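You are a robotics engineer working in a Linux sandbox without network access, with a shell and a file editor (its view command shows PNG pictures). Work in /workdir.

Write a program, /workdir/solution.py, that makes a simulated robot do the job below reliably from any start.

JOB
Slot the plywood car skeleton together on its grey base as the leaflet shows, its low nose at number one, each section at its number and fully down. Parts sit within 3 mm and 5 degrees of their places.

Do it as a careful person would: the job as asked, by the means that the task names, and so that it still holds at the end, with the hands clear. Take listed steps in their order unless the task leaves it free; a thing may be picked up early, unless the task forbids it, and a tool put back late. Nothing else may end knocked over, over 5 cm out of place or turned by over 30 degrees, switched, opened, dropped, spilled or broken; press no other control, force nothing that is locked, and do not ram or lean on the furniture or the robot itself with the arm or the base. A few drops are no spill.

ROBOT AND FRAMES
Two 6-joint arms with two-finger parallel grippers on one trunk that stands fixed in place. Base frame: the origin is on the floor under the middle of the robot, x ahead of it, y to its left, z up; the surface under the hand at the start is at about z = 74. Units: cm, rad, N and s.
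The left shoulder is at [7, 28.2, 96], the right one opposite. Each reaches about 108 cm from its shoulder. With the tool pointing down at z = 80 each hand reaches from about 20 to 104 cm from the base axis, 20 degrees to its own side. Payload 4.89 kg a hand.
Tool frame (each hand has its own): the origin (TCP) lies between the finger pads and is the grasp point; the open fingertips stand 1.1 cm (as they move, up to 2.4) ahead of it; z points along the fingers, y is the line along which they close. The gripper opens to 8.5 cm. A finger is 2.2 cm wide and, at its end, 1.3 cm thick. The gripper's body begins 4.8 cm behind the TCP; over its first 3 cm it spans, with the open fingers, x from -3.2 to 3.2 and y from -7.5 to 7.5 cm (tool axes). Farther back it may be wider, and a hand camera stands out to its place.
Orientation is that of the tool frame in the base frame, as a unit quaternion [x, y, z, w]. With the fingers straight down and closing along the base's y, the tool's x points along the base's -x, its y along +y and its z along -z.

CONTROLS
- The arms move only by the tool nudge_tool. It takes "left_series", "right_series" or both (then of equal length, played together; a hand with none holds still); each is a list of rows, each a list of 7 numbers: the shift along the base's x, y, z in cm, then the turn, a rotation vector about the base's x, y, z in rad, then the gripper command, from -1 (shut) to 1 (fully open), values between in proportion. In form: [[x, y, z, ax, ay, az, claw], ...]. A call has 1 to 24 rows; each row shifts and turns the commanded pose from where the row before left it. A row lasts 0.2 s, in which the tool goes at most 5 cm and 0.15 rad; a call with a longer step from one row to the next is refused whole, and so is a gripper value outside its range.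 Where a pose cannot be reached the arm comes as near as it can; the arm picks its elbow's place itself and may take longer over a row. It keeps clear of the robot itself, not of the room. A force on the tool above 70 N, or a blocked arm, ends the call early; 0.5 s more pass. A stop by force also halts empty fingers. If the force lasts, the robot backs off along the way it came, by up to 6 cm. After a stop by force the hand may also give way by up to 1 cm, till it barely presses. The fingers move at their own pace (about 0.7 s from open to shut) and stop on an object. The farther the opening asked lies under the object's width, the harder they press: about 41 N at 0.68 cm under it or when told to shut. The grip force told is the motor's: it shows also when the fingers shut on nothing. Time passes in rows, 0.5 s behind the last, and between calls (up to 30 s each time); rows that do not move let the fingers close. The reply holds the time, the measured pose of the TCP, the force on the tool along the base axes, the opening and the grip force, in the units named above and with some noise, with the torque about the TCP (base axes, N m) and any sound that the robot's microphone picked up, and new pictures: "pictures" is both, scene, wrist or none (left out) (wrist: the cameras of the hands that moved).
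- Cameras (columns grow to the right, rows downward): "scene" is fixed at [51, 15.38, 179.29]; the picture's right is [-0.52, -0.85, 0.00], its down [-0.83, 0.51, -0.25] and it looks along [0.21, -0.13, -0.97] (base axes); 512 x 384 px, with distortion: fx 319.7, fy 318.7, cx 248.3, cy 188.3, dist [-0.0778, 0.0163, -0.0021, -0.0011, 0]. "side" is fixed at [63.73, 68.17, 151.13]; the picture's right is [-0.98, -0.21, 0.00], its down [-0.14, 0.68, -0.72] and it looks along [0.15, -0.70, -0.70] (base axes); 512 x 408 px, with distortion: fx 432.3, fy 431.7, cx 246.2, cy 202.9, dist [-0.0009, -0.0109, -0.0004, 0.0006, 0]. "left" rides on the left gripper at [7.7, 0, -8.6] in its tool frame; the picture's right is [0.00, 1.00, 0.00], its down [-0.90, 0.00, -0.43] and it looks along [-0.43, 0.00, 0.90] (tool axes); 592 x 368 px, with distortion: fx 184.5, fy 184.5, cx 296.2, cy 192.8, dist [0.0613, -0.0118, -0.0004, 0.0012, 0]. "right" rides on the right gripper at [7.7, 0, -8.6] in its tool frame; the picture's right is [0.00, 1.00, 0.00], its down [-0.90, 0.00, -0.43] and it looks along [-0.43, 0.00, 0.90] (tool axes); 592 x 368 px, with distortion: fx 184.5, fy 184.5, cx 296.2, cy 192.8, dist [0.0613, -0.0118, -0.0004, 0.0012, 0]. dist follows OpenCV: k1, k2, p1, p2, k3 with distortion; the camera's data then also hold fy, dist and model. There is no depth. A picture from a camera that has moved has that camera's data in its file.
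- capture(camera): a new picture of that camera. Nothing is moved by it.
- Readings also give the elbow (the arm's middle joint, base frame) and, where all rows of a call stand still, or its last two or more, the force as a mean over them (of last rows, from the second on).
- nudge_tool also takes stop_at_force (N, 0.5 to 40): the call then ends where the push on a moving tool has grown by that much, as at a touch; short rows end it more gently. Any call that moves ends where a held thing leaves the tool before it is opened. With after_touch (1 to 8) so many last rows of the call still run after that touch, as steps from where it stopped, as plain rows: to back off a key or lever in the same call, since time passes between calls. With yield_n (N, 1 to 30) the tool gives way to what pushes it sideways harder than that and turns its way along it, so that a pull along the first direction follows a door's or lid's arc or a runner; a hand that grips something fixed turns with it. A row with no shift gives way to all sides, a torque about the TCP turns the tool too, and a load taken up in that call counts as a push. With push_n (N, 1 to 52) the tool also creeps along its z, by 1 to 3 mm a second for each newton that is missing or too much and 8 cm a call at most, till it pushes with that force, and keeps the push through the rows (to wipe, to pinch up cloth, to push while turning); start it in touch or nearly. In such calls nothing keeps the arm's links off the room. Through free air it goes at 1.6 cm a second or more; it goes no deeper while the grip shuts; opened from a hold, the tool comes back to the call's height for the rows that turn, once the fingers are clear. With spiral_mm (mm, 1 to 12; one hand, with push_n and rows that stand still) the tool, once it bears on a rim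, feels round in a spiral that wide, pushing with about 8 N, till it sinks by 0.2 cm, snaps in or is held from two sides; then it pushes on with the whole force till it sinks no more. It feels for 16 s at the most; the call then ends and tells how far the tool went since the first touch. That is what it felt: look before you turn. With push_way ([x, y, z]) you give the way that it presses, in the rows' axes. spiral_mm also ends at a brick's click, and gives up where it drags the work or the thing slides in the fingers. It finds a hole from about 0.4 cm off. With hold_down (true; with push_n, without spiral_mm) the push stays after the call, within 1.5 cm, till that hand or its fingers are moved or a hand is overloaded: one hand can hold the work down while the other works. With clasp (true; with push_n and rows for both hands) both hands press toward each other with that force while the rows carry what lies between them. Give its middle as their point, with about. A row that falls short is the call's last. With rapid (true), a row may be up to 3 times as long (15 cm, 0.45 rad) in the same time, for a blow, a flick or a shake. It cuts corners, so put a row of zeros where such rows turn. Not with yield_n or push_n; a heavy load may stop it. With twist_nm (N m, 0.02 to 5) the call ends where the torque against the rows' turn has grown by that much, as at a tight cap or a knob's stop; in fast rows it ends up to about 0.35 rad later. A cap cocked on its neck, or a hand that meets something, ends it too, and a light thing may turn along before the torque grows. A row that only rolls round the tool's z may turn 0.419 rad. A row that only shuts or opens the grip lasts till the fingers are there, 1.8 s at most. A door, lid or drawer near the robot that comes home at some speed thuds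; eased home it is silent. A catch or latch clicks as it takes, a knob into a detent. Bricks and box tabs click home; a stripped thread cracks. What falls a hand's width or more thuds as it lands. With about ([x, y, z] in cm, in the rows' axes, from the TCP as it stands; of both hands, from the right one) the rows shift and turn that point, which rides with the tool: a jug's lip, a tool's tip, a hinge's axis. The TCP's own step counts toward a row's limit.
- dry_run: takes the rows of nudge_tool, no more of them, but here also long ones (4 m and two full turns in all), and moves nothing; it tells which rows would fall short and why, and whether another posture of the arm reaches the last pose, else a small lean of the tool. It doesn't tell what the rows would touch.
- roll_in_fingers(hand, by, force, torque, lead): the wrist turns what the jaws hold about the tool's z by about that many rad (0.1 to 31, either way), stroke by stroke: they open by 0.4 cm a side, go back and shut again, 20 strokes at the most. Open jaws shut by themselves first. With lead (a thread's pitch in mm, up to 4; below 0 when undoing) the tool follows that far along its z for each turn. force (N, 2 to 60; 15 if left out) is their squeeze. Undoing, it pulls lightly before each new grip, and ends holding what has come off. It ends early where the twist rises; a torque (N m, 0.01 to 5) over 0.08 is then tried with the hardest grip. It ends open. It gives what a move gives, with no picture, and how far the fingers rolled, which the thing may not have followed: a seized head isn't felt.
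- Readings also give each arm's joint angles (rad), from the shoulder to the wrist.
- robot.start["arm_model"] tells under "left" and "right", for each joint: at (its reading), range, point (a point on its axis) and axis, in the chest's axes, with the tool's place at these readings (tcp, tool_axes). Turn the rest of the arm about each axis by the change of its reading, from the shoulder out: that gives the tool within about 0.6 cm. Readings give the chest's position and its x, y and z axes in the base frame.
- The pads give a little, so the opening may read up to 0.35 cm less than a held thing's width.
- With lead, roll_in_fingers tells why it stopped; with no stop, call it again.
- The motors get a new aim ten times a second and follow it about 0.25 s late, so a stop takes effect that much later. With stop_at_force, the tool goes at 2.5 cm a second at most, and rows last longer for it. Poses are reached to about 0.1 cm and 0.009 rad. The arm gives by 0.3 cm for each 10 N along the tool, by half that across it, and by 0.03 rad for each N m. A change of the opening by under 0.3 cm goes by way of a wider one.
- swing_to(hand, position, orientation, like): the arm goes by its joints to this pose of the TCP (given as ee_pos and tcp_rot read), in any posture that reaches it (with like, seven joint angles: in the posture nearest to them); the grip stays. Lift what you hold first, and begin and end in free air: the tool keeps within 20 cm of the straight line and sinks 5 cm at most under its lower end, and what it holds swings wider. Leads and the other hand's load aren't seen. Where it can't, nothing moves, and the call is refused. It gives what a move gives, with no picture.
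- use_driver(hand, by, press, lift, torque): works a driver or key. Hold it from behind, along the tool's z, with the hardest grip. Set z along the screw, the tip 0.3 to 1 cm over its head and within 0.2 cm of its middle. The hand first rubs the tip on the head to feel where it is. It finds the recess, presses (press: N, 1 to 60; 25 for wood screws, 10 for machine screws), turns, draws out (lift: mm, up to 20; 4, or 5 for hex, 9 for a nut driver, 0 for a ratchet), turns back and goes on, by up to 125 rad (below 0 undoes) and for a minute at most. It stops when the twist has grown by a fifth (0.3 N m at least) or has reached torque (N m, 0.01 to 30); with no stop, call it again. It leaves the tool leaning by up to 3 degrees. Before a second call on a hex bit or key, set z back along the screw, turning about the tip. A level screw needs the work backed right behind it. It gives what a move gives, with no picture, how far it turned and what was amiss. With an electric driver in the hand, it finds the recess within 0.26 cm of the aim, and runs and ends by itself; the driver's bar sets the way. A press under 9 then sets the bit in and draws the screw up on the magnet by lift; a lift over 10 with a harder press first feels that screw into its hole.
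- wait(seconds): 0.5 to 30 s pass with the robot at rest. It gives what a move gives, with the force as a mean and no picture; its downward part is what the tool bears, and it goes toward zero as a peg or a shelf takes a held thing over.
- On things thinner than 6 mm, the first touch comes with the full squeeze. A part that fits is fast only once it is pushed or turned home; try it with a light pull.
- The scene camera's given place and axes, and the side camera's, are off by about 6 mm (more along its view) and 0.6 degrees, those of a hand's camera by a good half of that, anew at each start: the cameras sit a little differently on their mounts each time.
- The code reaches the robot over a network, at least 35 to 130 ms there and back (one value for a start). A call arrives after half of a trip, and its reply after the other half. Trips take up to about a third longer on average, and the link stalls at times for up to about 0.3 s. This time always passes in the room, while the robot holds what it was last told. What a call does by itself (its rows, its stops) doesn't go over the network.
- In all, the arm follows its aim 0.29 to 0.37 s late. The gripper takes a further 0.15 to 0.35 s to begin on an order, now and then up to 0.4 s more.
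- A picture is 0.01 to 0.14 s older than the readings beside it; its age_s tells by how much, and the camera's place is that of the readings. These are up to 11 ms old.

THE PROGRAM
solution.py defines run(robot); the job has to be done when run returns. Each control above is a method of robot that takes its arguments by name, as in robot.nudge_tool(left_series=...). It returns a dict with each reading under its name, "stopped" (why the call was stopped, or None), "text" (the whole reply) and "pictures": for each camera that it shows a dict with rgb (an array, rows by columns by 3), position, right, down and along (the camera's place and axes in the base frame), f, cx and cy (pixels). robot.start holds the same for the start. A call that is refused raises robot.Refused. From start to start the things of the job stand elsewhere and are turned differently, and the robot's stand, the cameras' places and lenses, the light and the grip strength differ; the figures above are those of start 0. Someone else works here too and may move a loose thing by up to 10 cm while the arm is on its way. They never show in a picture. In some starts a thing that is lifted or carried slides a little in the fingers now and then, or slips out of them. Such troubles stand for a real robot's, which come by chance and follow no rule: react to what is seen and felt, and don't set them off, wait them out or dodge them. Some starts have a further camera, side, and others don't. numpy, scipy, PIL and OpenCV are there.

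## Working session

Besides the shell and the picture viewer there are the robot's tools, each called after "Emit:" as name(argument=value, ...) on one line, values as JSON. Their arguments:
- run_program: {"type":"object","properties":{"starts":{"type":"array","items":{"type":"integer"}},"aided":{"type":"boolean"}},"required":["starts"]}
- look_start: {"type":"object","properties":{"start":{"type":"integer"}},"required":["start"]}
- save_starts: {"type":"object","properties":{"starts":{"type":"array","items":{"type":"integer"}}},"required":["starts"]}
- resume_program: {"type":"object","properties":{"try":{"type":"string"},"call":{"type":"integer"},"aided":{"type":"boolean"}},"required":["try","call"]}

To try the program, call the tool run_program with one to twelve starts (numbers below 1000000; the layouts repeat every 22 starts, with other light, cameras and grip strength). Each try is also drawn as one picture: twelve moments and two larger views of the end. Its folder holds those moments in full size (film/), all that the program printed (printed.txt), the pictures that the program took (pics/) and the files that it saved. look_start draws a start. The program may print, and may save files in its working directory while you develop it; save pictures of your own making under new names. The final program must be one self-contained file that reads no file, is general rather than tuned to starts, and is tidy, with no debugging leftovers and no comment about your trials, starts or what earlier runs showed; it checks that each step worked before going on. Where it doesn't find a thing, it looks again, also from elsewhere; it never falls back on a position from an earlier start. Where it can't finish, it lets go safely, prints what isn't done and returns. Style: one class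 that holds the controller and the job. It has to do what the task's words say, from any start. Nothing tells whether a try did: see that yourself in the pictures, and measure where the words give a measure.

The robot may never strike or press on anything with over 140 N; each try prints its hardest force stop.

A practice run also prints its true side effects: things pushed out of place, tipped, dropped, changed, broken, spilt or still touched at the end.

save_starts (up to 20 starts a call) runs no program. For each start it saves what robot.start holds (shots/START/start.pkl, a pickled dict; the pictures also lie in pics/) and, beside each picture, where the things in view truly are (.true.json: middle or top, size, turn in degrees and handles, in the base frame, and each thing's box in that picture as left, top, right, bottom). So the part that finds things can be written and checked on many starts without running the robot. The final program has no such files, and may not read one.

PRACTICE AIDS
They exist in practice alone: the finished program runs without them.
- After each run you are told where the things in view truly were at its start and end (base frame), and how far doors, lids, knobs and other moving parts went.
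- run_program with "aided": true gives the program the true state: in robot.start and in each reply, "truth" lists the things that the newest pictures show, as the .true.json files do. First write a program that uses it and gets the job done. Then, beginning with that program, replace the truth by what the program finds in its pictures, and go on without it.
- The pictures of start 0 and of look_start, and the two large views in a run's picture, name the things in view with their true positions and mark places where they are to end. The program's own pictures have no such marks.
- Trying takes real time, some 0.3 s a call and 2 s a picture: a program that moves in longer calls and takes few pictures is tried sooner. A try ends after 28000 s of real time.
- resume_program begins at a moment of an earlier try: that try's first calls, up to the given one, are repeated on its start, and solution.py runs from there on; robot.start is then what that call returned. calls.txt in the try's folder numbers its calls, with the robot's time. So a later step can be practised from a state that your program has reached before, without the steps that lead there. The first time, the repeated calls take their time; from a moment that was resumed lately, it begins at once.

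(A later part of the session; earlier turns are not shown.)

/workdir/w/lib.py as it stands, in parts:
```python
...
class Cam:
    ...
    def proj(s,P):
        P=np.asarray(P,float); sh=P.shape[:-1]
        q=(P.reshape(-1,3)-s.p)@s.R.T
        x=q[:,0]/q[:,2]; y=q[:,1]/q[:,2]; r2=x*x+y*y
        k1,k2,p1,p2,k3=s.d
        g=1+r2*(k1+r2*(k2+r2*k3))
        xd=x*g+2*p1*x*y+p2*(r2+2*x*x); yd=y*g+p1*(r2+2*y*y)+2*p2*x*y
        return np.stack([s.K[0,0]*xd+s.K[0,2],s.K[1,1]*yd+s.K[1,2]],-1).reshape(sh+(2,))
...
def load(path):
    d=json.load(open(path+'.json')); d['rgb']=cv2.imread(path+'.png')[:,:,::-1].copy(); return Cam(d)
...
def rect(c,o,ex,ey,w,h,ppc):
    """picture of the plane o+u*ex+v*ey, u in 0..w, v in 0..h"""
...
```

Emit:
run_program(starts=[1,3,8,12,14,18,2,4,6,16], aided=true)

```text
start 1: the program ran to its end; ended at 86 s after 55 calls; force stops 0; side effects: none; picture: runs/007_start1/film.png
truly, at the start (base frame, cm): wooden wheel disc middle [94.7, -41.2, 76.7], turned 28.0 degrees; wooden wheel disc middle [79.6, -40.7, 76.7], turned -114.0 degrees; wooden wheel disc middle [100.1, -33.3, 77.5], turned 74.0 degrees; wooden wheel disc middle [80.2, -27.0, 77.5], turned 161.0 degrees; plywood side profile middle [92.1, -4.5, 80.7], turned -90.0 degrees; plywood side profile middle [97.6, -4.5, 80.7], turned -90.0 degrees; plywood section middle [74.7, 24.5, 77.6], turned -90.0 degrees; plywood section middle [84.1, 24.5, 78.1], turned -90.0 degrees; plywood section middle [98.2, 24.5, 79.4], turned -90.0 degrees; plywood section middle [88.8, 24.5, 80.1], turned -90.0 degrees; plywood section middle [93.5, 24.5, 79.9], turned -90.0 degrees; plywood section middle [79.4, 24.5, 79.5], turned -90.0 degrees; plywood section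 middle [70.0, 24.5, 78.7], turned -90.0 degrees; grey skeleton base middle [77.0, -4.5, 76.7], turned -90.0 degrees; skeleton project board middle [84.1, -1.0, 75.7], turned -90.0 degrees
truly, at the end (base frame, cm): wooden wheel disc middle [94.7, -41.2, 76.7], turned 28.0 degrees; wooden wheel disc middle [79.6, -40.7, 76.7], turned -114.0 degrees; wooden wheel disc middle [100.1, -33.3, 77.5], turned 74.0 degrees; wooden wheel disc middle [80.2, -27.0, 77.5], turned 161.0 degrees; plywood side profile middle [92.1, -4.5, 80.7], turned -90.0 degrees; plywood side profile middle [97.6, -4.5, 80.7], turned -90.0 degrees; plywood section middle [74.7, 24.5, 77.6], turned -90.0 degrees; plywood section middle [84.1, 24.5, 78.1], turned -90.0 degrees; plywood section middle [98.2, 24.5, 79.4], turned -90.0 degrees; plywood section middle [88.8, 24.5, 80.1], turned -90.0 degrees; plywood section middle [93.5, 24.5, 79.9], turned -90.0 degrees; plywood section middle [79.4, 24.5, 79.5], turned -90.0 degrees; plywood section middle [70.0, 24.5, 78.7], turned -90.0 degrees; grey skeleton base middle [77.0, -4.5, 76.7], turned -90.0 degrees; skeleton project board middle [84.1, -1.0, 75.7], turned -90.0 degrees

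start 3: the program ran to its end; ended at 91 s after 55 calls; force stops 0; side effects: none; picture: runs/007_start3/film.png
truly, at the start (base frame, cm): wooden wheel disc middle [64.4, -44.8, 76.7], turned 24.0 degrees; wooden wheel disc middle [94.3, -33.0, 77.5], turned -99.0 degrees; wooden wheel disc middle [100.5, -11.3, 76.7], turned -120.0 degrees; wooden wheel disc middle [78.0, -32.2, 77.5], turned -151.0 degrees; plywood side profile middle [87.1, -9.5, 80.7], turned -90.0 degrees; plywood side profile middle [92.6, -9.5, 80.7], turned -90.0 degrees; plywood section middle [69.7, 19.5, 77.6], turned -90.0 degrees; plywood section middle [79.1, 19.5, 78.1], turned -90.0 degrees; plywood section middle [93.2, 19.5, 79.4], turned -90.0 degrees; plywood section middle [83.8, 19.5, 80.1], turned -90.0 degrees; plywood section middle [88.5, 19.5, 79.9], turned -90.0 degrees; plywood section middle [74.4, 19.5, 79.5], turned -90.0 degrees; plywood section middle [65.0, 19.5, 78.7], turned -90.0 degrees; grey skeleton base middle [72.0, -9.5, 76.7], turned -90.0 degrees; skeleton project board middle [79.1, -6.0, 75.7], turned -90.0 degrees
truly, at the end (base frame, cm): wooden wheel disc middle [64.4, -44.8, 76.7], turned 24.0 degrees; wooden wheel disc middle [94.3, -33.0, 77.5], turned -99.0 degrees; wooden wheel disc middle [100.5, -11.3, 76.7], turned -120.0 degrees; wooden wheel disc middle [78.0, -32.2, 77.5], turned -151.0 degrees; plywood side profile middle [87.1, -9.5, 80.7], turned -90.0 degrees; plywood side profile middle [92.6, -9.5, 80.7], turned -90.0 degrees; plywood section middle [69.7, 19.5, 77.6], turned -90.0 degrees; plywood section middle [79.1, 19.5, 78.1], turned -90.0 degrees; plywood section middle [93.2, 19.5, 79.4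], turned -90.0 degrees; plywood section middle [83.8, 19.5, 80.1], turned -90.0 degrees; plywood section middle [88.5, 19.5, 79.9], turned -90.0 degrees; plywood section middle [74.4, 19.5, 79.5], turned -90.0 degrees; plywood section middle [65.0, 19.5, 78.7], turned -90.0 degrees; grey skeleton base middle [72.0, -9.5, 76.7], turned -90.0 degrees; skeleton project board middle [79.1, -6.0, 75.7], turned -90.0 degrees; sealed clay carton middle [117.1, -36.5, 76.2], turned -93.0 degrees

start 8: the program ran to its end; ended at 89 s after 55 calls; force stops 0; side effects: none; picture: runs/007_start8/film.png
truly, at the start (base frame, cm): wooden wheel disc middle [60.0, -32.6, 76.7], turned -78.0 degrees; wooden wheel disc middle [79.3, -33.7, 77.5], turned -4.0 degrees; wooden wheel disc middle [102.3, -24.8, 74.7], turned -106.0 degrees; wooden wheel disc middle [90.1, 1.2, 77.5], turned -92.0 degrees; plywood side profile middle [87.1, -4.5, 80.7], turned -90.0 degrees; plywood side profile middle [92.6, -4.5, 80.7], turned -90.0 degrees; plywood section middle [69.7, 24.5, 77.6], turned -90.0 degrees; plywood section middle [79.1, 24.5, 78.1], turned -90.0 degrees; plywood section middle [93.2, 24.5, 79.4], turned -90.0 degrees; plywood section middle [83.8, 24.5, 80.1], turned -90.0 degrees; plywood section middle [88.5, 24.5, 79.9], turned -90.0 degrees; plywood section middle [74.4, 24.5, 79.5], turned -90.0 degrees; plywood section middle [65.0, 24.5, 78.7], turned -90.0 degrees; grey skeleton base middle [72.0, -4.5, 76.7], turned -90.0 degrees; skeleton project board middle [79.1, -1.0, 75.7], turned -90.0 degrees
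truly, at the end (base frame, cm): wooden wheel disc middle [60.0, -32.6, 76.7], turned -78.0 degrees; wooden wheel disc middle [79.3, -33.7, 77.5], turned -4.0 degrees; wooden wheel disc middle [102.3, -24.8, 74.7], turned -106.0 degrees; wooden wheel disc middle [90.1, 1.2, 77.5], turned -92.0 degrees; plywood side profile middle [87.1, -4.5, 80.7], turned -90.0 degrees; plywood side profile middle [92.6, -4.5, 80.7], turned -90.0 degrees; plywood section middle [69.7, 24.5, 77.6], turned -90.0 degrees; plywood section middle [79.1, 24.5, 78.1], turned -90.0 degrees; plywood section middle [93.2, 24.5, 79.4], turned -90.0 degrees; plywood section middle [83.8, 24.5, 80.1], turned -90.0 degrees; plywood section middle [88.5, 24.5, 79.9], turned -90.0 degrees; plywood section middle [74.4, 24.5, 79.5], turned -90.0 degrees; plywood section middle [65.0, 24.5, 78.7], turned -90.0 degrees; skeleton project board middle [79.1, -1.0, 75.7], turned -90.0 degrees; car skeleton leaflet middle [112.4, 5.3, 87.3], turned -103.0 degrees; grey skeleton base middle [72.0, -4.5, 76.7], turned -90.0 degrees

start 12: the program ran to its end; ended at 92 s after 56 calls; force stops 0; side effects: none; picture: runs/007_start12/film.png
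truly, at the start (base frame, cm): wooden wheel disc middle [92.3, -35.6, 76.7], turned 1.0 degrees; wooden wheel disc middle [82.3, -14.8, 77.5], turned 103.0 degrees; wooden wheel disc middle [93.9, -29.1, 77.5], turned 46.0 degrees; wooden wheel disc middle [71.1, -35.3, 76.7], turned 49.0 degrees; plywood side profile middle [87.1, 0.5, 80.7], turned -90.0 degrees; plywood side profile middle [92.6, 0.5, 80.7], turned -90.0 degrees; plywood section middle [69.7, 29.5, 77.6], turned -90.0 degrees; plywood section middle [79.1, 29.5, 78.1], turned -90.0 degrees; plywood section middle [93.2, 29.5, 79.4], turned -90.0 degrees; plywood section middle [83.8, 29.5, 80.1], turned -90.0 degrees; plywood section middle [88.5, 29.5, 79.9], turned -90.0 degrees; plywood section middle [74.4, 29.5, 79.5], turned -90.0 degrees; plywood section middle [65.0, 29.5, 78.7], turned -90.0 degrees; grey skeleton base middle [72.0, 0.5, 76.7], turned -90.0 degrees; skeleton project board middle [79.1, 4.0, 75.7], turned -90.0 degrees
truly, at the end (base frame, cm): wooden wheel disc middle [92.3, -35.6, 76.7], turned 1.0 degrees; wooden wheel disc middle [82.3, -14.8, 77.5], turned 103.0 degrees; wooden wheel disc middle [93.9, -29.1, 77.5], turned 46.0 degrees; wooden wheel disc middle [71.1, -35.3, 76.7], turned 49.0 degrees; plywood side profile middle [87.1, 0.5, 80.7], turned -90.0 degrees; plywood side profile middle [92.6, 0.5, 80.7], turned -90.0 degrees; plywood section middle [69.7, 29.5, 77.6], turned -90.0 degrees; plywood section middle [79.1, 29.5, 78.1], turned -90.0 degrees; plywood section middle [93.2, 29.5, 79.4], turned -90.0 degrees; plywood section middle [83.8, 29.5, 80.1], turned -90.0 degrees; plywood section middle [88.5, 29.5, 79.9], turned -90.0 degrees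; plywood section middle [74.4, 29.5, 79.5], turned -90.0 degrees; plywood section middle [65.0, 29.5, 78.7], turned -90.0 degrees; grey skeleton base middle [72.0, 0.5, 76.7], turned -90.0 degrees

start 14: the program ran to its end; ended at 87 s after 55 calls; force stops 0; side effects: none; picture: runs/007_start14/film.png
truly, at the start (base frame, cm): wooden wheel disc middle [70.2, -43.3, 76.7], turned 55.0 degrees; wooden wheel disc middle [102.6, -22.2, 76.7], turned 40.0 degrees; wooden wheel disc middle [59.8, -13.3, 76.7], turned -88.0 degrees; wooden wheel disc middle [103.0, -32.1, 76.7], turned 5.0 degrees; plywood side profile middle [87.1, -9.5, 80.7], turned -90.0 degrees; plywood side profile middle [92.6, -9.5, 80.7], turned -90.0 degrees; plywood section middle [69.7, 19.5, 77.6], turned -90.0 degrees; plywood section middle [79.1, 19.5, 78.1], turned -90.0 degrees; plywood section middle [93.2, 19.5, 79.4], turned -90.0 degrees; plywood section middle [83.8, 19.5, 80.1], turned -90.0 degrees; plywood section middle [88.5, 19.5, 79.9], turned -90.0 degrees; plywood section middle [74.4, 19.5, 79.5], turned -90.0 degrees; plywood section middle [65.0, 19.5, 78.7], turned -90.0 degrees; grey skeleton base middle [72.0, -9.5, 76.7], turned -90.0 degrees; skeleton project board middle [79.1, -6.0, 75.7], turned -90.0 degrees
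truly, at the end (base frame, cm): wooden wheel disc middle [70.2, -43.3, 76.7], turned 55.0 degrees; wooden wheel disc middle [102.6, -22.2, 76.7], turned 40.0 degrees; wooden wheel disc middle [59.8, -13.3, 76.7], turned -88.0 degrees; wooden wheel disc middle [103.0, -32.1, 76.7], turned 5.0 degrees; plywood side profile middle [87.1, -9.5, 80.7], turned -90.0 degrees; plywood side profile middle [92.6, -9.5, 80.7], turned -90.0 degrees; plywood section middle [69.7, 19.5, 77.6], turned -90.0 degrees; plywood section middle [79.1, 19.5, 78.1], turned -90.0 degrees; plywood section middle [93.2, 19.5, 79.4], turned -90.0 degrees; plywood section middle [83.8, 19.5, 80.1], turned -90.0 degrees; plywood section middle [88.5, 19.5, 79.9], turned -90.0 degrees; plywood section middle [74.4, 19.5, 79.5], turned -90.0 degrees; plywood section middle [65.0, 19.5, 78.7], turned -90.0 degrees; sealed clay carton middle [120.6, -38.0, 80.7], turned -76.0 degrees; sealed clay carton middle [117.1, -36.5, 76.2], turned -93.0 degrees; sealed clay carton middle [123.6, -37.6, 76.2], turned -88.0 degrees

start 18: the program ran to its end; ended at 81 s after 51 calls; force stops 0; side effects: none; picture: runs/007_start18/film.png
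truly, at the start (base frame, cm): wooden wheel disc middle [83.8, -8.5, 77.5], turned 84.0 degrees; wooden wheel disc middle [66.2, -29.3, 76.7], turned 134.0 degrees; wooden wheel disc middle [84.0, -15.1, 77.5], turned 7.0 degrees; wooden wheel disc middle [97.5, 9.6, 76.7], turned -98.0 degrees; plywood side profile middle [87.1, 5.5, 80.7], turned -90.0 degrees; plywood side profile middle [92.6, 5.5, 80.7], turned -90.0 degrees; plywood section middle [69.7, 34.5, 77.6], turned -90.0 degrees; plywood section middle [79.1, 34.5, 78.1], turned -90.0 degrees; plywood section middle [93.2, 34.5, 79.4], turned -90.0 degrees; plywood section middle [83.8, 34.5, 80.1], turned -90.0 degrees; plywood section middle [88.5, 34.5, 79.9], turned -90.0 degrees; plywood section middle [74.4, 34.5, 79.5], turned -90.0 degrees; plywood section middle [65.0, 34.5, 78.7], turned -90.0 degrees; grey skeleton base middle [72.0, 5.5, 76.7], turned -90.0 degrees; skeleton project board middle [79.1, 9.0, 75.7], turned -90.0 degrees
truly, at the end (base frame, cm): wooden wheel disc middle [83.8, -8.5, 77.5], turned 84.0 degrees; wooden wheel disc middle [66.2, -29.3, 76.7], turned 134.0 degrees; wooden wheel disc middle [84.0, -15.1, 77.5], turned 7.0 degrees; wooden wheel disc middle [97.5, 9.6, 76.7], turned -98.0 degrees; plywood side profile middle [87.1, 5.5, 80.7], turned -90.0 degrees; plywood side profile middle [92.6, 5.5, 80.7], turned -90.0 degrees; plywood section middle [69.7, 34.5, 77.6], turned -90.0 degrees; plywood section middle [79.1, 34.5, 78.1], turned -90.0 degrees; plywood section middle [93.2, 34.5, 79.4], turned -90.0 degrees; plywood section middle [83.8, 34.5, 80.1], turned -90.0 degrees; plywood section middle [88.5, 34.5, 79.9], turned -90.0 degrees; plywood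 section middle [74.4, 34.5, 79.5], turned -90.0 degrees; plywood section middle [65.0, 34.5, 78.7], turned -90.0 degrees; grey skeleton base middle [72.0, 5.5, 76.7], turned -90.0 degrees; skeleton project board middle [79.1, 9.0, 75.7], turned -90.0 degrees; sealed clay carton middle [117.1, -21.5, 76.2], turned -93.0 degrees

start 2: the program ran to its end; ended at 92 s after 56 calls; force stops 0; side effects: none; picture: runs/007_start2/film.png
truly, at the start (base frame, cm): wooden wheel disc middle [68.1, -35.6, 76.7], turned -170.0 degrees; wooden wheel disc middle [94.1, -24.2, 77.5], turned -50.0 degrees; wooden wheel disc middle [86.4, -35.2, 76.7], turned 90.0 degrees; wooden wheel disc middle [61.9, -35.9, 76.7], turned 65.0 degrees; plywood side profile middle [87.1, 0.5, 80.7], turned -90.0 degrees; plywood side profile middle [92.6, 0.5, 80.7], turned -90.0 degrees; plywood section middle [69.7, 29.5, 77.6], turned -90.0 degrees; plywood section middle [79.1, 29.5, 78.1], turned -90.0 degrees; plywood section middle [93.2, 29.5, 79.4], turned -90.0 degrees; plywood section middle [83.8, 29.5, 80.1], turned -90.0 degrees; plywood section middle [88.5, 29.5, 79.9], turned -90.0 degrees; plywood section middle [74.4, 29.5, 79.5], turned -90.0 degrees; plywood section middle [65.0, 29.5, 78.7], turned -90.0 degrees; grey skeleton base middle [72.0, 0.5, 76.7], turned -90.0 degrees; skeleton project board middle [79.1, 4.0, 75.7], turned -90.0 degrees
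truly, at the end (base frame, cm): wooden wheel disc middle [68.1, -35.6, 76.7], turned -170.0 degrees; wooden wheel disc middle [94.1, -24.2, 77.5], turned -50.0 degrees; wooden wheel disc middle [86.4, -35.2, 76.7], turned 90.0 degrees; wooden wheel disc middle [61.9, -35.9, 76.7], turned 65.0 degrees; plywood side profile middle [87.1, 0.5, 80.7], turned -90.0 degrees; plywood side profile middle [92.6, 0.5, 80.7], turned -90.0 degrees; plywood section middle [69.7, 29.5, 77.6], turned -90.0 degrees; plywood section middle [79.1, 29.5, 78.1], turned -90.0 degrees; plywood section middle [93.2, 29.5, 79.4], turned -90.0 degrees; plywood section middle [83.8, 29.5, 80.1], turned -90.0 degrees; plywood section middle [88.5, 29.5, 79.9], turned -90.0 degrees; plywood section middle [74.4, 29.5, 79.5], turned -90.0 degrees; plywood section middle [65.0, 29.5, 78.7], turned -90.0 degrees; grey skeleton base middle [72.0, 0.5, 76.7], turned -90.0 degrees

start 4: the program ran to its end; ended at 84 s after 55 calls; force stops 0; side effects: none; picture: runs/007_start4/film.png
truly, at the start (base frame, cm): wooden wheel disc middle [88.7, -17.2, 77.5], turned -45.0 degrees; wooden wheel disc middle [95.5, -18.6, 77.5], turned -139.0 degrees; wooden wheel disc middle [73.7, -24.8, 76.7], turned -156.0 degrees; wooden wheel disc middle [72.9, -12.4, 77.5], turned 13.0 degrees; plywood side profile middle [87.1, 10.5, 80.7], turned -90.0 degrees; plywood side profile middle [92.6, 10.5, 80.7], turned -90.0 degrees; plywood section middle [69.7, 39.5, 77.6], turned -90.0 degrees; plywood section middle [79.1, 39.5, 78.1], turned -90.0 degrees; plywood section middle [93.2, 39.5, 79.4], turned -90.0 degrees; plywood section middle [83.8, 39.5, 80.1], turned -90.0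 degrees; plywood section middle [88.5, 39.5, 79.9], turned -90.0 degrees; plywood section middle [74.4, 39.5, 79.5], turned -90.0 degrees; plywood section middle [65.0, 39.5, 78.7], turned -90.0 degrees; grey skeleton base middle [72.0, 10.5, 76.7], turned -90.0 degrees
truly, at the end (base frame, cm): wooden wheel disc middle [88.7, -17.2, 77.5], turned -45.0 degrees; wooden wheel disc middle [95.5, -18.6, 77.5], turned -139.0 degrees; wooden wheel disc middle [73.7, -24.8, 76.7], turned -156.0 degrees; wooden wheel disc middle [72.9, -12.4, 77.5], turned 13.0 degrees; plywood side profile middle [87.1, 10.5, 80.7], turned -90.0 degrees; plywood side profile middle [92.6, 10.5, 80.7], turned -90.0 degrees; plywood section middle [69.7, 39.5, 77.6], turned -90.0 degrees; plywood section middle [79.1, 39.5, 78.1], turned -90.0 degrees; plywood section middle [93.2, 39.5, 79.4], turned -90.0 degrees; plywood section middle [83.8, 39.5, 80.1], turned -90.0 degrees; plywood section middle [88.5, 39.5, 79.9], turned -90.0 degrees; plywood section middle [74.4, 39.5, 79.5], turned -90.0 degrees; plywood section middle [65.0, 39.5, 78.7], turned -90.0 degrees; grey skeleton base middle [72.0, 10.5, 76.7], turned -90.0 degrees; skeleton project board middle [79.1, 14.0, 75.7], turned -90.0 degrees

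start 6: the program ran to its end; ended at 92 s after 55 calls; force stops 0; side effects: none; picture: runs/007_start6/film.png
truly, at the start (base frame, cm): wooden wheel disc middle [64.4, -18.0, 77.5], turned 16.0 degrees; wooden wheel disc middle [75.1, -30.1, 74.7], turned -18.0 degrees; wooden wheel disc middle [94.4, -21.9, 77.5], turned -71.0 degrees; wooden wheel disc middle [88.0, -19.2, 77.5], turned 78.0 degrees; plywood side profile middle [87.1, 5.5, 80.7], turned -90.0 degrees; plywood side profile middle [92.6, 5.5, 80.7], turned -90.0 degrees; plywood section middle [69.7, 34.5, 77.6], turned -90.0 degrees; plywood section middle [79.1, 34.5, 78.1], turned -90.0 degrees; plywood section middle [93.2, 34.5, 79.4], turned -90.0 degrees; plywood section middle [83.8, 34.5, 80.1], turned -90.0 degrees; plywood section middle [88.5, 34.5, 79.9], turned -90.0 degrees; plywood section middle [74.4, 34.5, 79.5], turned -90.0 degrees; plywood section middle [65.0, 34.5, 78.7], turned -90.0 degrees; grey skeleton base middle [72.0, 5.5, 76.7], turned -90.0 degrees; skeleton project board middle [79.1, 9.0, 75.7], turned -90.0 degrees
truly, at the end (base frame, cm): wooden wheel disc middle [64.4, -18.0, 77.5], turned 16.0 degrees; wooden wheel disc middle [75.1, -30.1, 74.7], turned -18.0 degrees; wooden wheel disc middle [94.4, -21.9, 77.5], turned -71.0 degrees; wooden wheel disc middle [88.0, -19.2, 77.5], turned 78.0 degrees; plywood side profile middle [87.1, 5.5, 80.7], turned -90.0 degrees; plywood side profile middle [92.6, 5.5, 80.7], turned -90.0 degrees; plywood section middle [69.7, 34.5, 77.6], turned -90.0 degrees; plywood section middle [79.1, 34.5, 78.1], turned -90.0 degrees; plywood section middle [93.2, 34.5, 79.4], turned -90.0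 degrees; plywood section middle [83.8, 34.5, 80.1], turned -90.0 degrees; plywood section middle [88.5, 34.5, 79.9], turned -90.0 degrees; plywood section middle [74.4, 34.5, 79.5], turned -90.0 degrees; plywood section middle [65.0, 34.5, 78.7], turned -90.0 degrees; sealed clay carton middle [117.1, -21.5, 76.2], turned -93.0 degrees; grey skeleton base middle [72.0, 5.5, 76.7], turned -90.0 degrees; sealed clay carton middle [120.6, -23.0, 80.7], turned -76.0 degrees

start 16: the program ran to its end; ended at 85 s after 55 calls; force stops 0; side effects: none; picture: runs/007_start16/film.png
truly, at the start (base frame, cm): wooden wheel disc middle [67.5, -29.5, 77.5], turned 29.0 degrees; wooden wheel disc middle [87.6, -35.2, 76.7], turned 143.0 degrees; wooden wheel disc middle [76.1, -22.2, 77.5], turned 33.0 degrees; wooden wheel disc middle [69.4, -22.5, 77.5], turned -145.0 degrees; plywood side profile middle [87.1, 0.5, 80.7], turned -90.0 degrees; plywood side profile middle [92.6, 0.5, 80.7], turned -90.0 degrees; plywood section middle [69.7, 29.5, 77.6], turned -90.0 degrees; plywood section middle [79.1, 29.5, 78.1], turned -90.0 degrees; plywood section middle [93.2, 29.5, 79.4], turned -90.0 degrees; plywood section middle [83.8, 29.5, 80.1], turned -90.0 degrees; plywood section middle [88.5, 29.5, 79.9], turned -90.0 degrees; plywood section middle [74.4, 29.5, 79.5], turned -90.0 degrees; plywood section middle [65.0, 29.5, 78.7], turned -90.0 degrees; grey skeleton base middle [72.0, 0.5, 76.7], turned -90.0 degrees
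truly, at the end (base frame, cm): wooden wheel disc middle [67.5, -29.5, 77.5], turned 29.0 degrees; wooden wheel disc middle [87.6, -35.2, 76.7], turned 143.0 degrees; wooden wheel disc middle [76.1, -22.2, 77.5], turned 33.0 degrees; wooden wheel disc middle [69.4, -22.5, 77.5], turned -145.0 degrees; plywood side profile middle [87.1, 0.5, 80.7], turned -90.0 degrees; plywood side profile middle [92.6, 0.5, 80.7], turned -90.0 degrees; plywood section middle [69.7, 29.5, 77.6], turned -90.0 degrees; plywood section middle [79.1, 29.5, 78.1], turned -90.0 degrees; plywood section middle [93.2, 29.5, 79.4], turned -90.0 degrees; plywood section middle [83.8, 29.5, 80.1], turned -90.0 degrees; plywood section middle [88.5, 29.5, 79.9], turned -90.0 degrees; plywood section middle [74.4, 29.5, 79.5], turned -90.0 degrees; plywood section middle [65.0, 29.5, 78.7], turned -90.0 degrees; grey skeleton base middle [72.0, 0.5, 76.7], turned -90.0 degrees; skeleton project board middle [79.1, 4.0, 75.7], turned -90.0 degrees
```

```bash
cd /workdir && ls runs/007_start3 runs/007_start3/pics && cat runs/007_start*/printed.txt | cut -c1-250 | head -40; python3 - <<'E'
import json,cv2,numpy as np,glob
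r='runs/007_start3'
fs=sorted(f for f in glob.glob(r+'/pics/*.png') if '/000_' not in f)
ims=[cv2.resize(cv2.imread(f),(444,276),interpolation=cv2.INTER_AREA) for f in fs]
for i,f in zip(ims,fs): cv2.putText(i,f.split('/')[-1],(5,15),0,.5,(0,255,255),1)
while len(ims)%4: ims.append(ims[0]*0)
cv2.imwrite('w/m.png',np.vstack([np.hstack(ims[k:k+4]) for k in range(0,len(ims),4)]))
E
```

```text
runs/007_start3:
calls.txt
film
film.png
meta.json
pics
printed.txt
solution.py

runs/007_start3/pics:
000_left.json
000_left.png
000_right.json
000_right.png
000_scene.json
000_scene.png
000_side.json
000_side.png
004_scene.json
004_scene.png
005_side.json
005_side.png
007_left.json
007_left.png
010_left.json
010_left.png
013_left.json
013_left.png
015_left.json
015_left.png
018_left.json
018_left.png
020_left.json
020_left.png
022_left.json
022_left.png
025_left.json
025_left.png
029_right.json
029_right.png
031_right.json
031_right.png
034_right.json
034_right.png
036_right.json
036_right.png
039_right.json
039_right.png
041_right.json
041_right.png
043_right.json
043_right.png
046_right.json
046_right.png
048_right.json
048_right.png
052_right.json
052_right.png
057_right.json
057_right.png
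062_right.json
062_right.png
067_right.json
067_right.png
```

View /workdir/w/m.png

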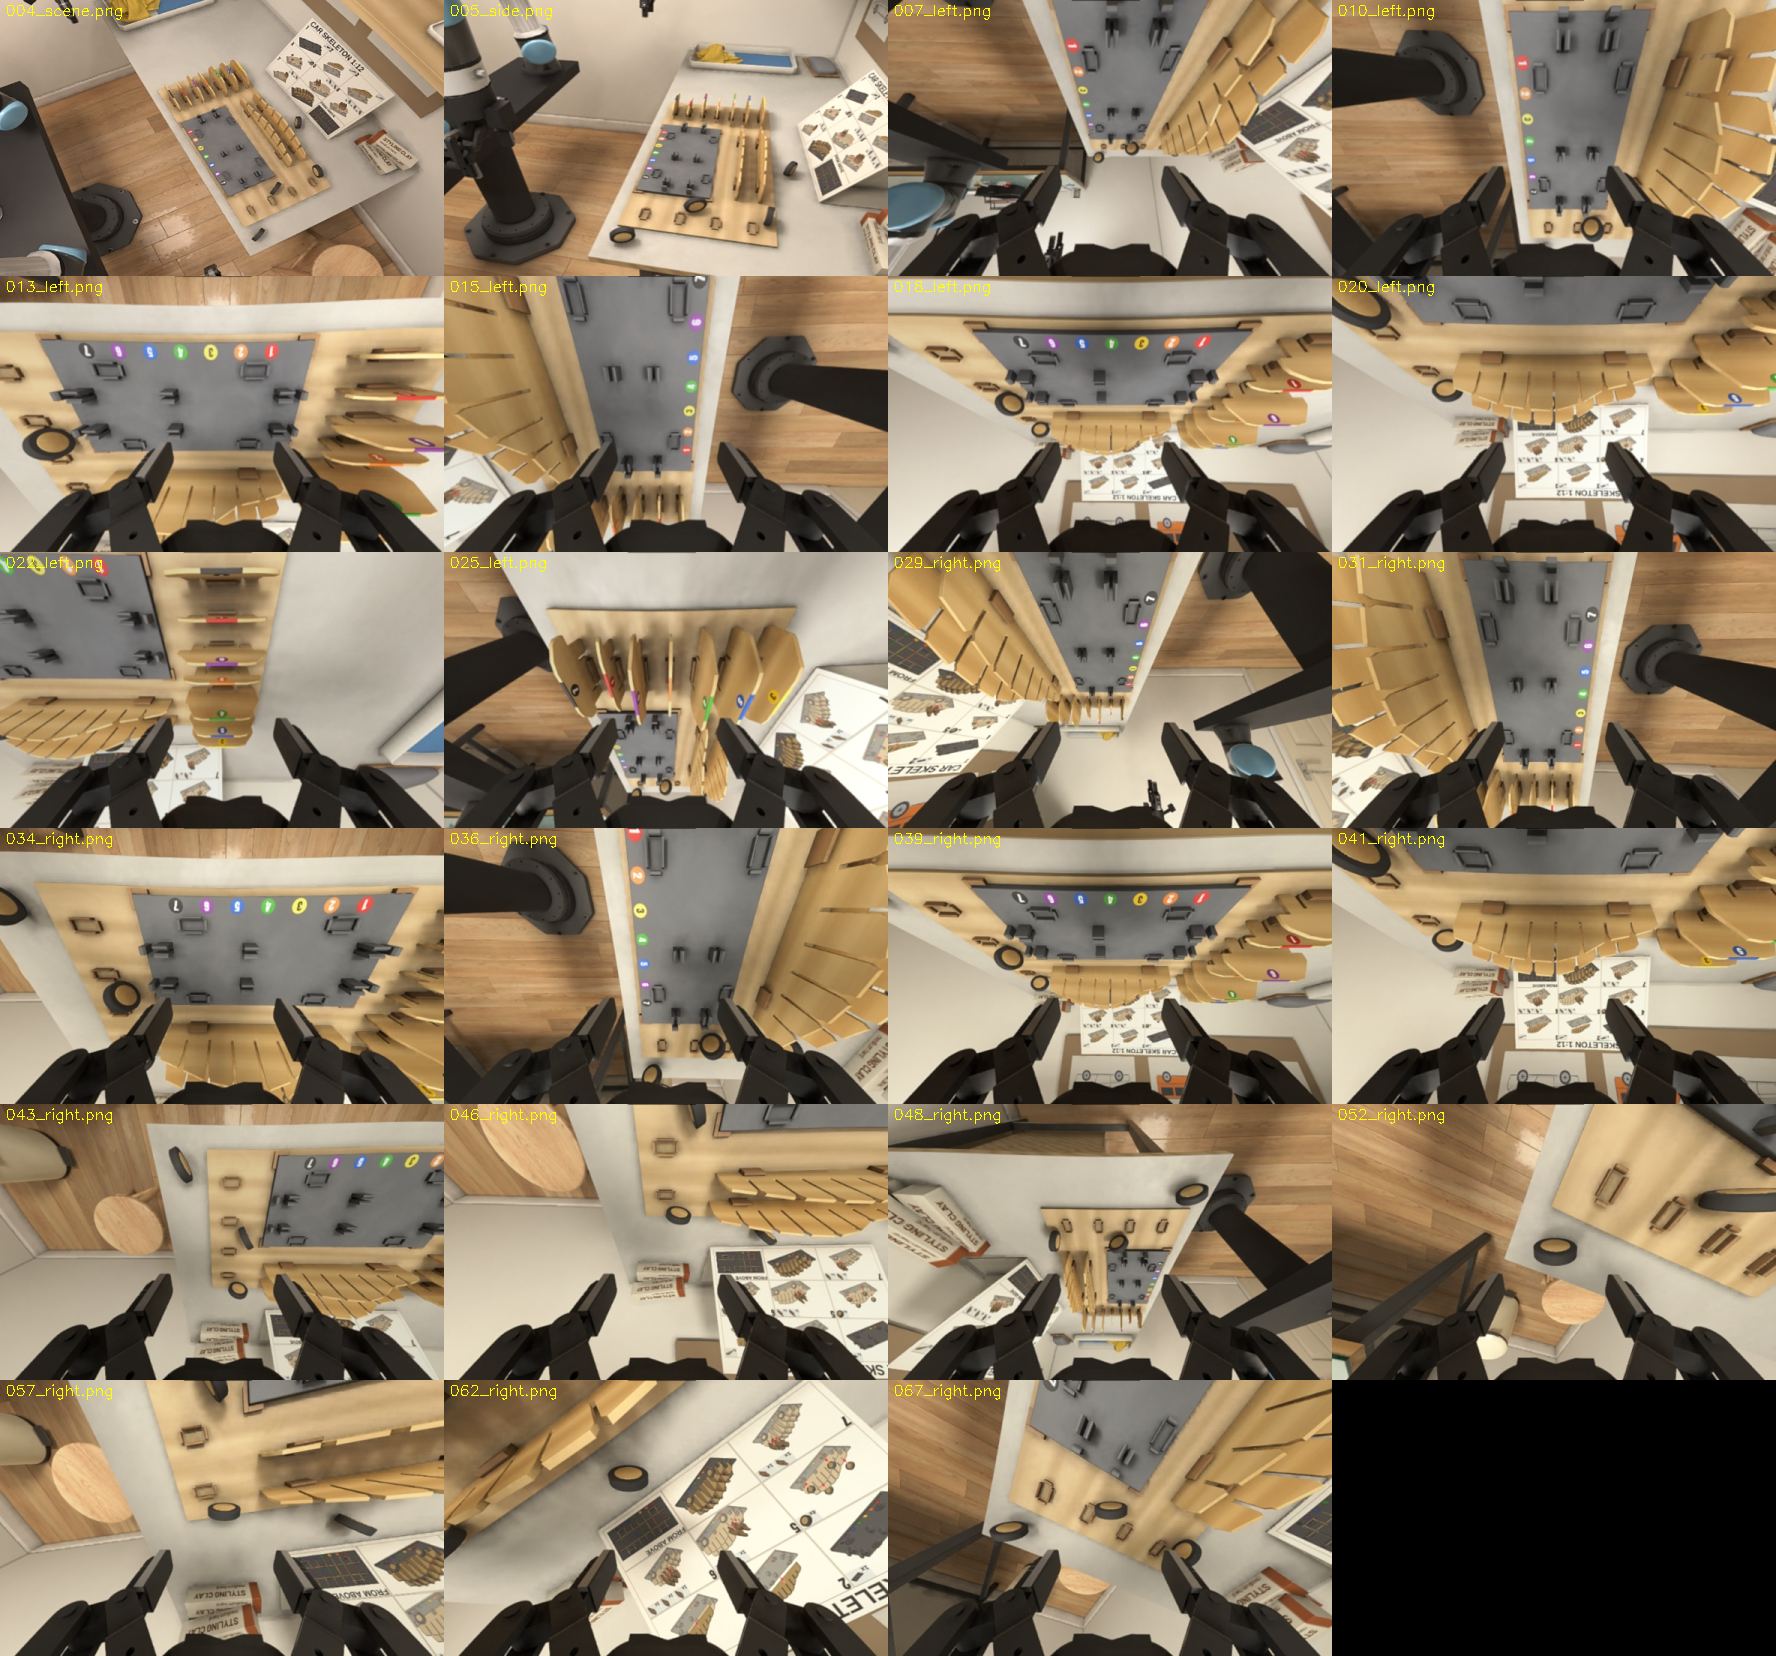

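```bash
cd /workdir
cat runs/007_start3/pics/010_left.json; echo; cat runs/007_start3/pics/004_scene.json; echo; python3 - <<'E'
import pickle
s=pickle.load(open('shots/3/start.pkl','rb'))
print(s.keys()); print({k:(v if k!='rgb' else (v.shape,v.dtype)) for k,v in s['pictures']['left'].items()})
E
ls runs/005_start0 runs/006_start0 | head -120 | tr '\n' ' '
```

```text
{"position": [68.85, 1.56, 100.22], "right": [1.0, 0.0022, -0.0012], "down": [0.0025, -0.9013, 0.4331], "along": [-0.0001, -0.4331, -0.9013], "f": 184.5, "cx": 296.2, "cy": 192.8, "fy": 184.5, "dist": [0.0613, -0.0118, -0.0004, 0.0012, 0], "model": "radial", "age_s": 0.031}
{"position": [52.44, -39.94, 180.63], "right": [0.8852, -0.4652, 0.0], "down": [-0.434, -0.8259, -0.3598], "along": [0.1674, 0.3185, -0.933], "f": 365.7, "cx": 248.3, "cy": 188.3, "fy": 364.5, "dist": [-0.0778, 0.0163, -0.0021, -0.0011, 0], "model": "radial", "age_s": 0.045}
dict_keys(['stopped', 'text', 'time', 'left_ee_pos', 'left_tcp_rot', 'left_wrist_force', 'left_ft_torque', 'left_opening', 'left_grip_force', 'left_joint angles', 'left_elbow', 'right_ee_pos', 'right_tcp_rot', 'right_wrist_force', 'right_ft_torque', 'right_opening', 'right_grip_force', 'right_joint angles', 'right_elbow', 'chest position', 'chest axes', 'pictures', 'arm_model'])
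{'position': array([ 61.7 ,  28.84, 107.88]), 'right': array([ 2.e-03,  1.e+00, -1.e-04]), 'down': array([ 0.9027, -0.0018,  0.4302]), 'along': array([ 4.302e-01, -9.000e-04, -9.027e-01]), 'f': 184.5, 'cx': 296.2, 'cy': 192.8, 'fy': 184.5, 'dist': array([ 0.0613, -0.0118, -0.0004,  0.0012,  0.    ]), 'model': 'radial', 'age_s': 0.052, 'rgb': ((368, 592, 3), dtype('uint8'))}
runs/005_start0: 01_left.pkl 02_left.pkl 03_left.pkl 04_left.pkl 05_left.pkl 06_left.pkl 07_right.pkl 08_left.pkl 09_left.pkl 10_left.pkl 11_right.pkl 12_left.pkl 13_left.pkl 14_left.pkl 15_right.pkl 16_left.pkl 17_left.pkl 18_left.pkl 19_right.pkl 20_left.pkl 21_left.pkl 22_left.pkl 23_right.pkl 24_left.pkl 25_left.pkl 26_left.pkl 27_right.pkl 28_left.pkl 29_left.pkl 30_left.pkl 31_right.pkl calls.txt film film.png pics printed.txt solution.py  runs/006_start0: 01_right.pkl 02_right.pkl 03_right.pkl 04_right.pkl 05_right.pkl 06_right.pkl 07_right.pkl calls.txt film film.png pics printed.txt solution.py 
```

```bash
cd /workdir && python3 - <<'E'
import cv2,numpy as np,glob
ims=[]
for s in (1,8,12,14,18,2):
    fs=sorted(f for f in glob.glob(f'runs/007_start{s}/pics/*.png') if '/000_' not in f)
    ims.append(cv2.imread(fs[0])[20:384,100:512])
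cv2.imwrite('w/m.png',cv2.resize(np.vstack([np.hstack(ims[:3]),np.hstack(ims[3:])]),None,fx=1.4,fy=1.4,interpolation=cv2.INTER_CUBIC))
E
```

```text
(no output)
```

View /workdir/w/m.png

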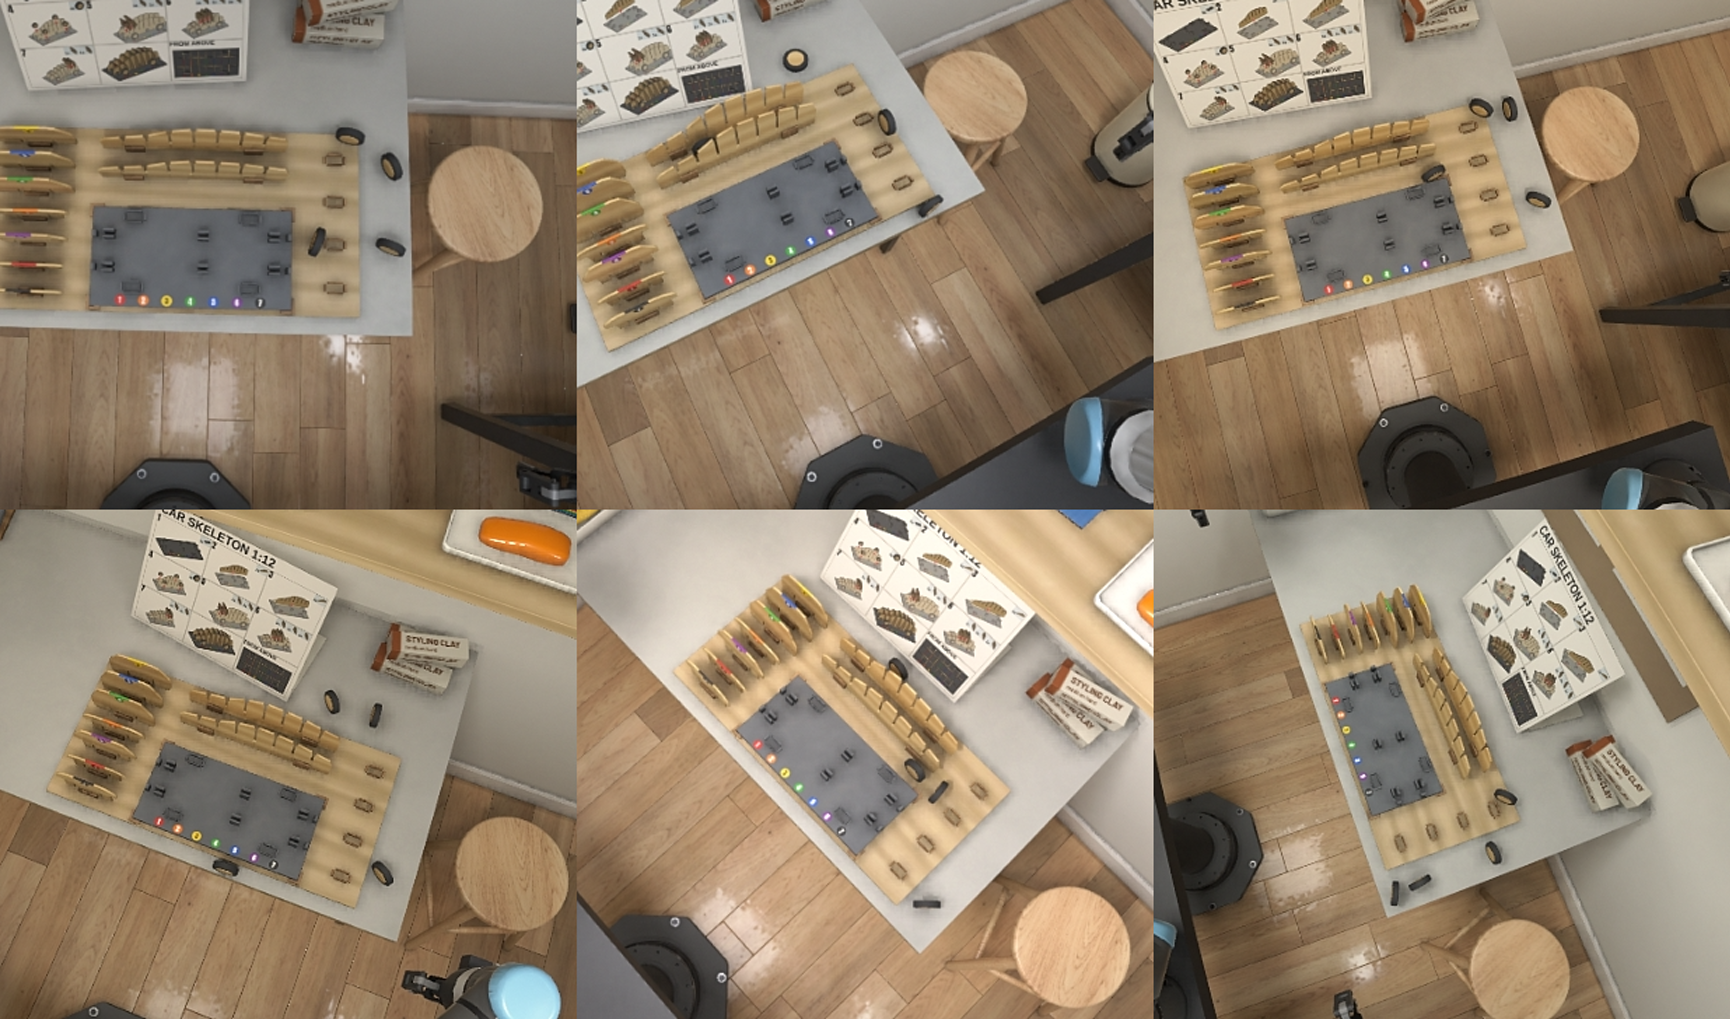

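```bash
cd /workdir && cat > w/data.py <<'E'
import json,glob,cv2,numpy as np,pickle
STARTS=[1,3,8,12,14,18,2,4,6,16]
def pic(f):
    d=json.load(open(f[:-4]+'.json')); d['rgb']=cv2.imread(f)[:,:,::-1].copy(); return d
def run(s,name='007'):
    r=f'/workdir/runs/{name}_start{s}'
    m=json.load(open(r+'/meta.json'))
    fs=sorted(f for f in glob.glob(r+'/pics/*.png') if '/000_' not in f)
    assert len(fs)==len(m['meta'])
    for f,k in zip(fs,m['meta']): k['pic']=pic(f); k['file']=f
    B=[t for t in m['truth'] if t['name'].startswith('grey')][0]['centre']
    return m['meta'],m['truth'],np.array([B[0],B[1],76.])
def save(name,rgb): cv2.imwrite(name,np.ascontiguousarray(np.clip(rgb,0,255).astype(np.uint8)[:,:,::-1]))
def sheet(ims,n):
    h=max(i.shape[0] for i in ims); w=max(i.shape[1] for i in ims)
    ims=[np.pad(i,((0,h-i.shape[0]),(0,w-i.shape[1]),(0,0))) for i in ims]
    while len(ims)%n: ims.append(ims[0]*0)
    return np.vstack([np.hstack(ims[k:k+n]) for k in range(0,len(ims),n)])
E
python3 - <<'E'
import sys; sys.path.insert(0,'w')
from data import *; from lib import Cam,rect
ims=[]
for s in STARTS[:6]:
    M,T,B=run(s)
    m=[k for k in M if k['label']=='cal'][2]
    c=Cam(m['pic'])
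    ims.append(rect(c,B+[11,20,0],(0,-1,0),(-1,0,0),40,22,20))
    cols=[]
    for i in range(7):
        a=np.linspace(0,6.28,20); P=B+np.c_[-7.87+.65*np.cos(a),12.6-4.2*i+.65*np.sin(a),0*a]
        uv=c.proj(P).round().astype(int); cols.append(np.median(c.rgb[uv[:,1],uv[:,0]],0).astype(int).tolist())
    for P in ([1,5,0],[-3,20,-1.2]):
        uv=c.proj(B+P).round().astype(int); cols.append(c.rgb[uv[1],uv[0]].tolist())
    print(s,cols)
save('w/m.png',sheet(ims,2))
E
```

```text
1 [[231, 88, 84], [247, 162, 107], [255, 237, 101], [111, 187, 106], [88, 126, 214], [158, 96, 173], [86, 84, 84], [124, 123, 127], [203, 171, 128]]
3 [[218, 110, 105], [234, 169, 117], [205, 197, 122], [124, 192, 119], [110, 133, 211], [159, 111, 170], [97, 95, 94], [135, 133, 133], [222, 189, 141]]
8 [[233, 98, 98], [245, 175, 124], [247, 240, 118], [124, 203, 134], [121, 138, 228], [156, 128, 190], [128, 133, 144], [131, 138, 147], [211, 187, 149]]
12 [[215, 118, 114], [226, 174, 123], [235, 234, 137], [117, 202, 105], [91, 135, 220], [164, 99, 178], [85, 83, 80], [128, 130, 127], [208, 181, 132]]
14 [[210, 127, 128], [243, 165, 114], [201, 185, 106], [121, 176, 120], [112, 121, 195], [143, 103, 158], [74, 71, 70], [129, 128, 130], [236, 200, 149]]
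18 [[243, 161, 160], [252, 216, 167], [254, 252, 174], [157, 244, 149], [137, 170, 245], [204, 139, 229], [119, 118, 120], [159, 160, 162], [247, 212, 161]]
```

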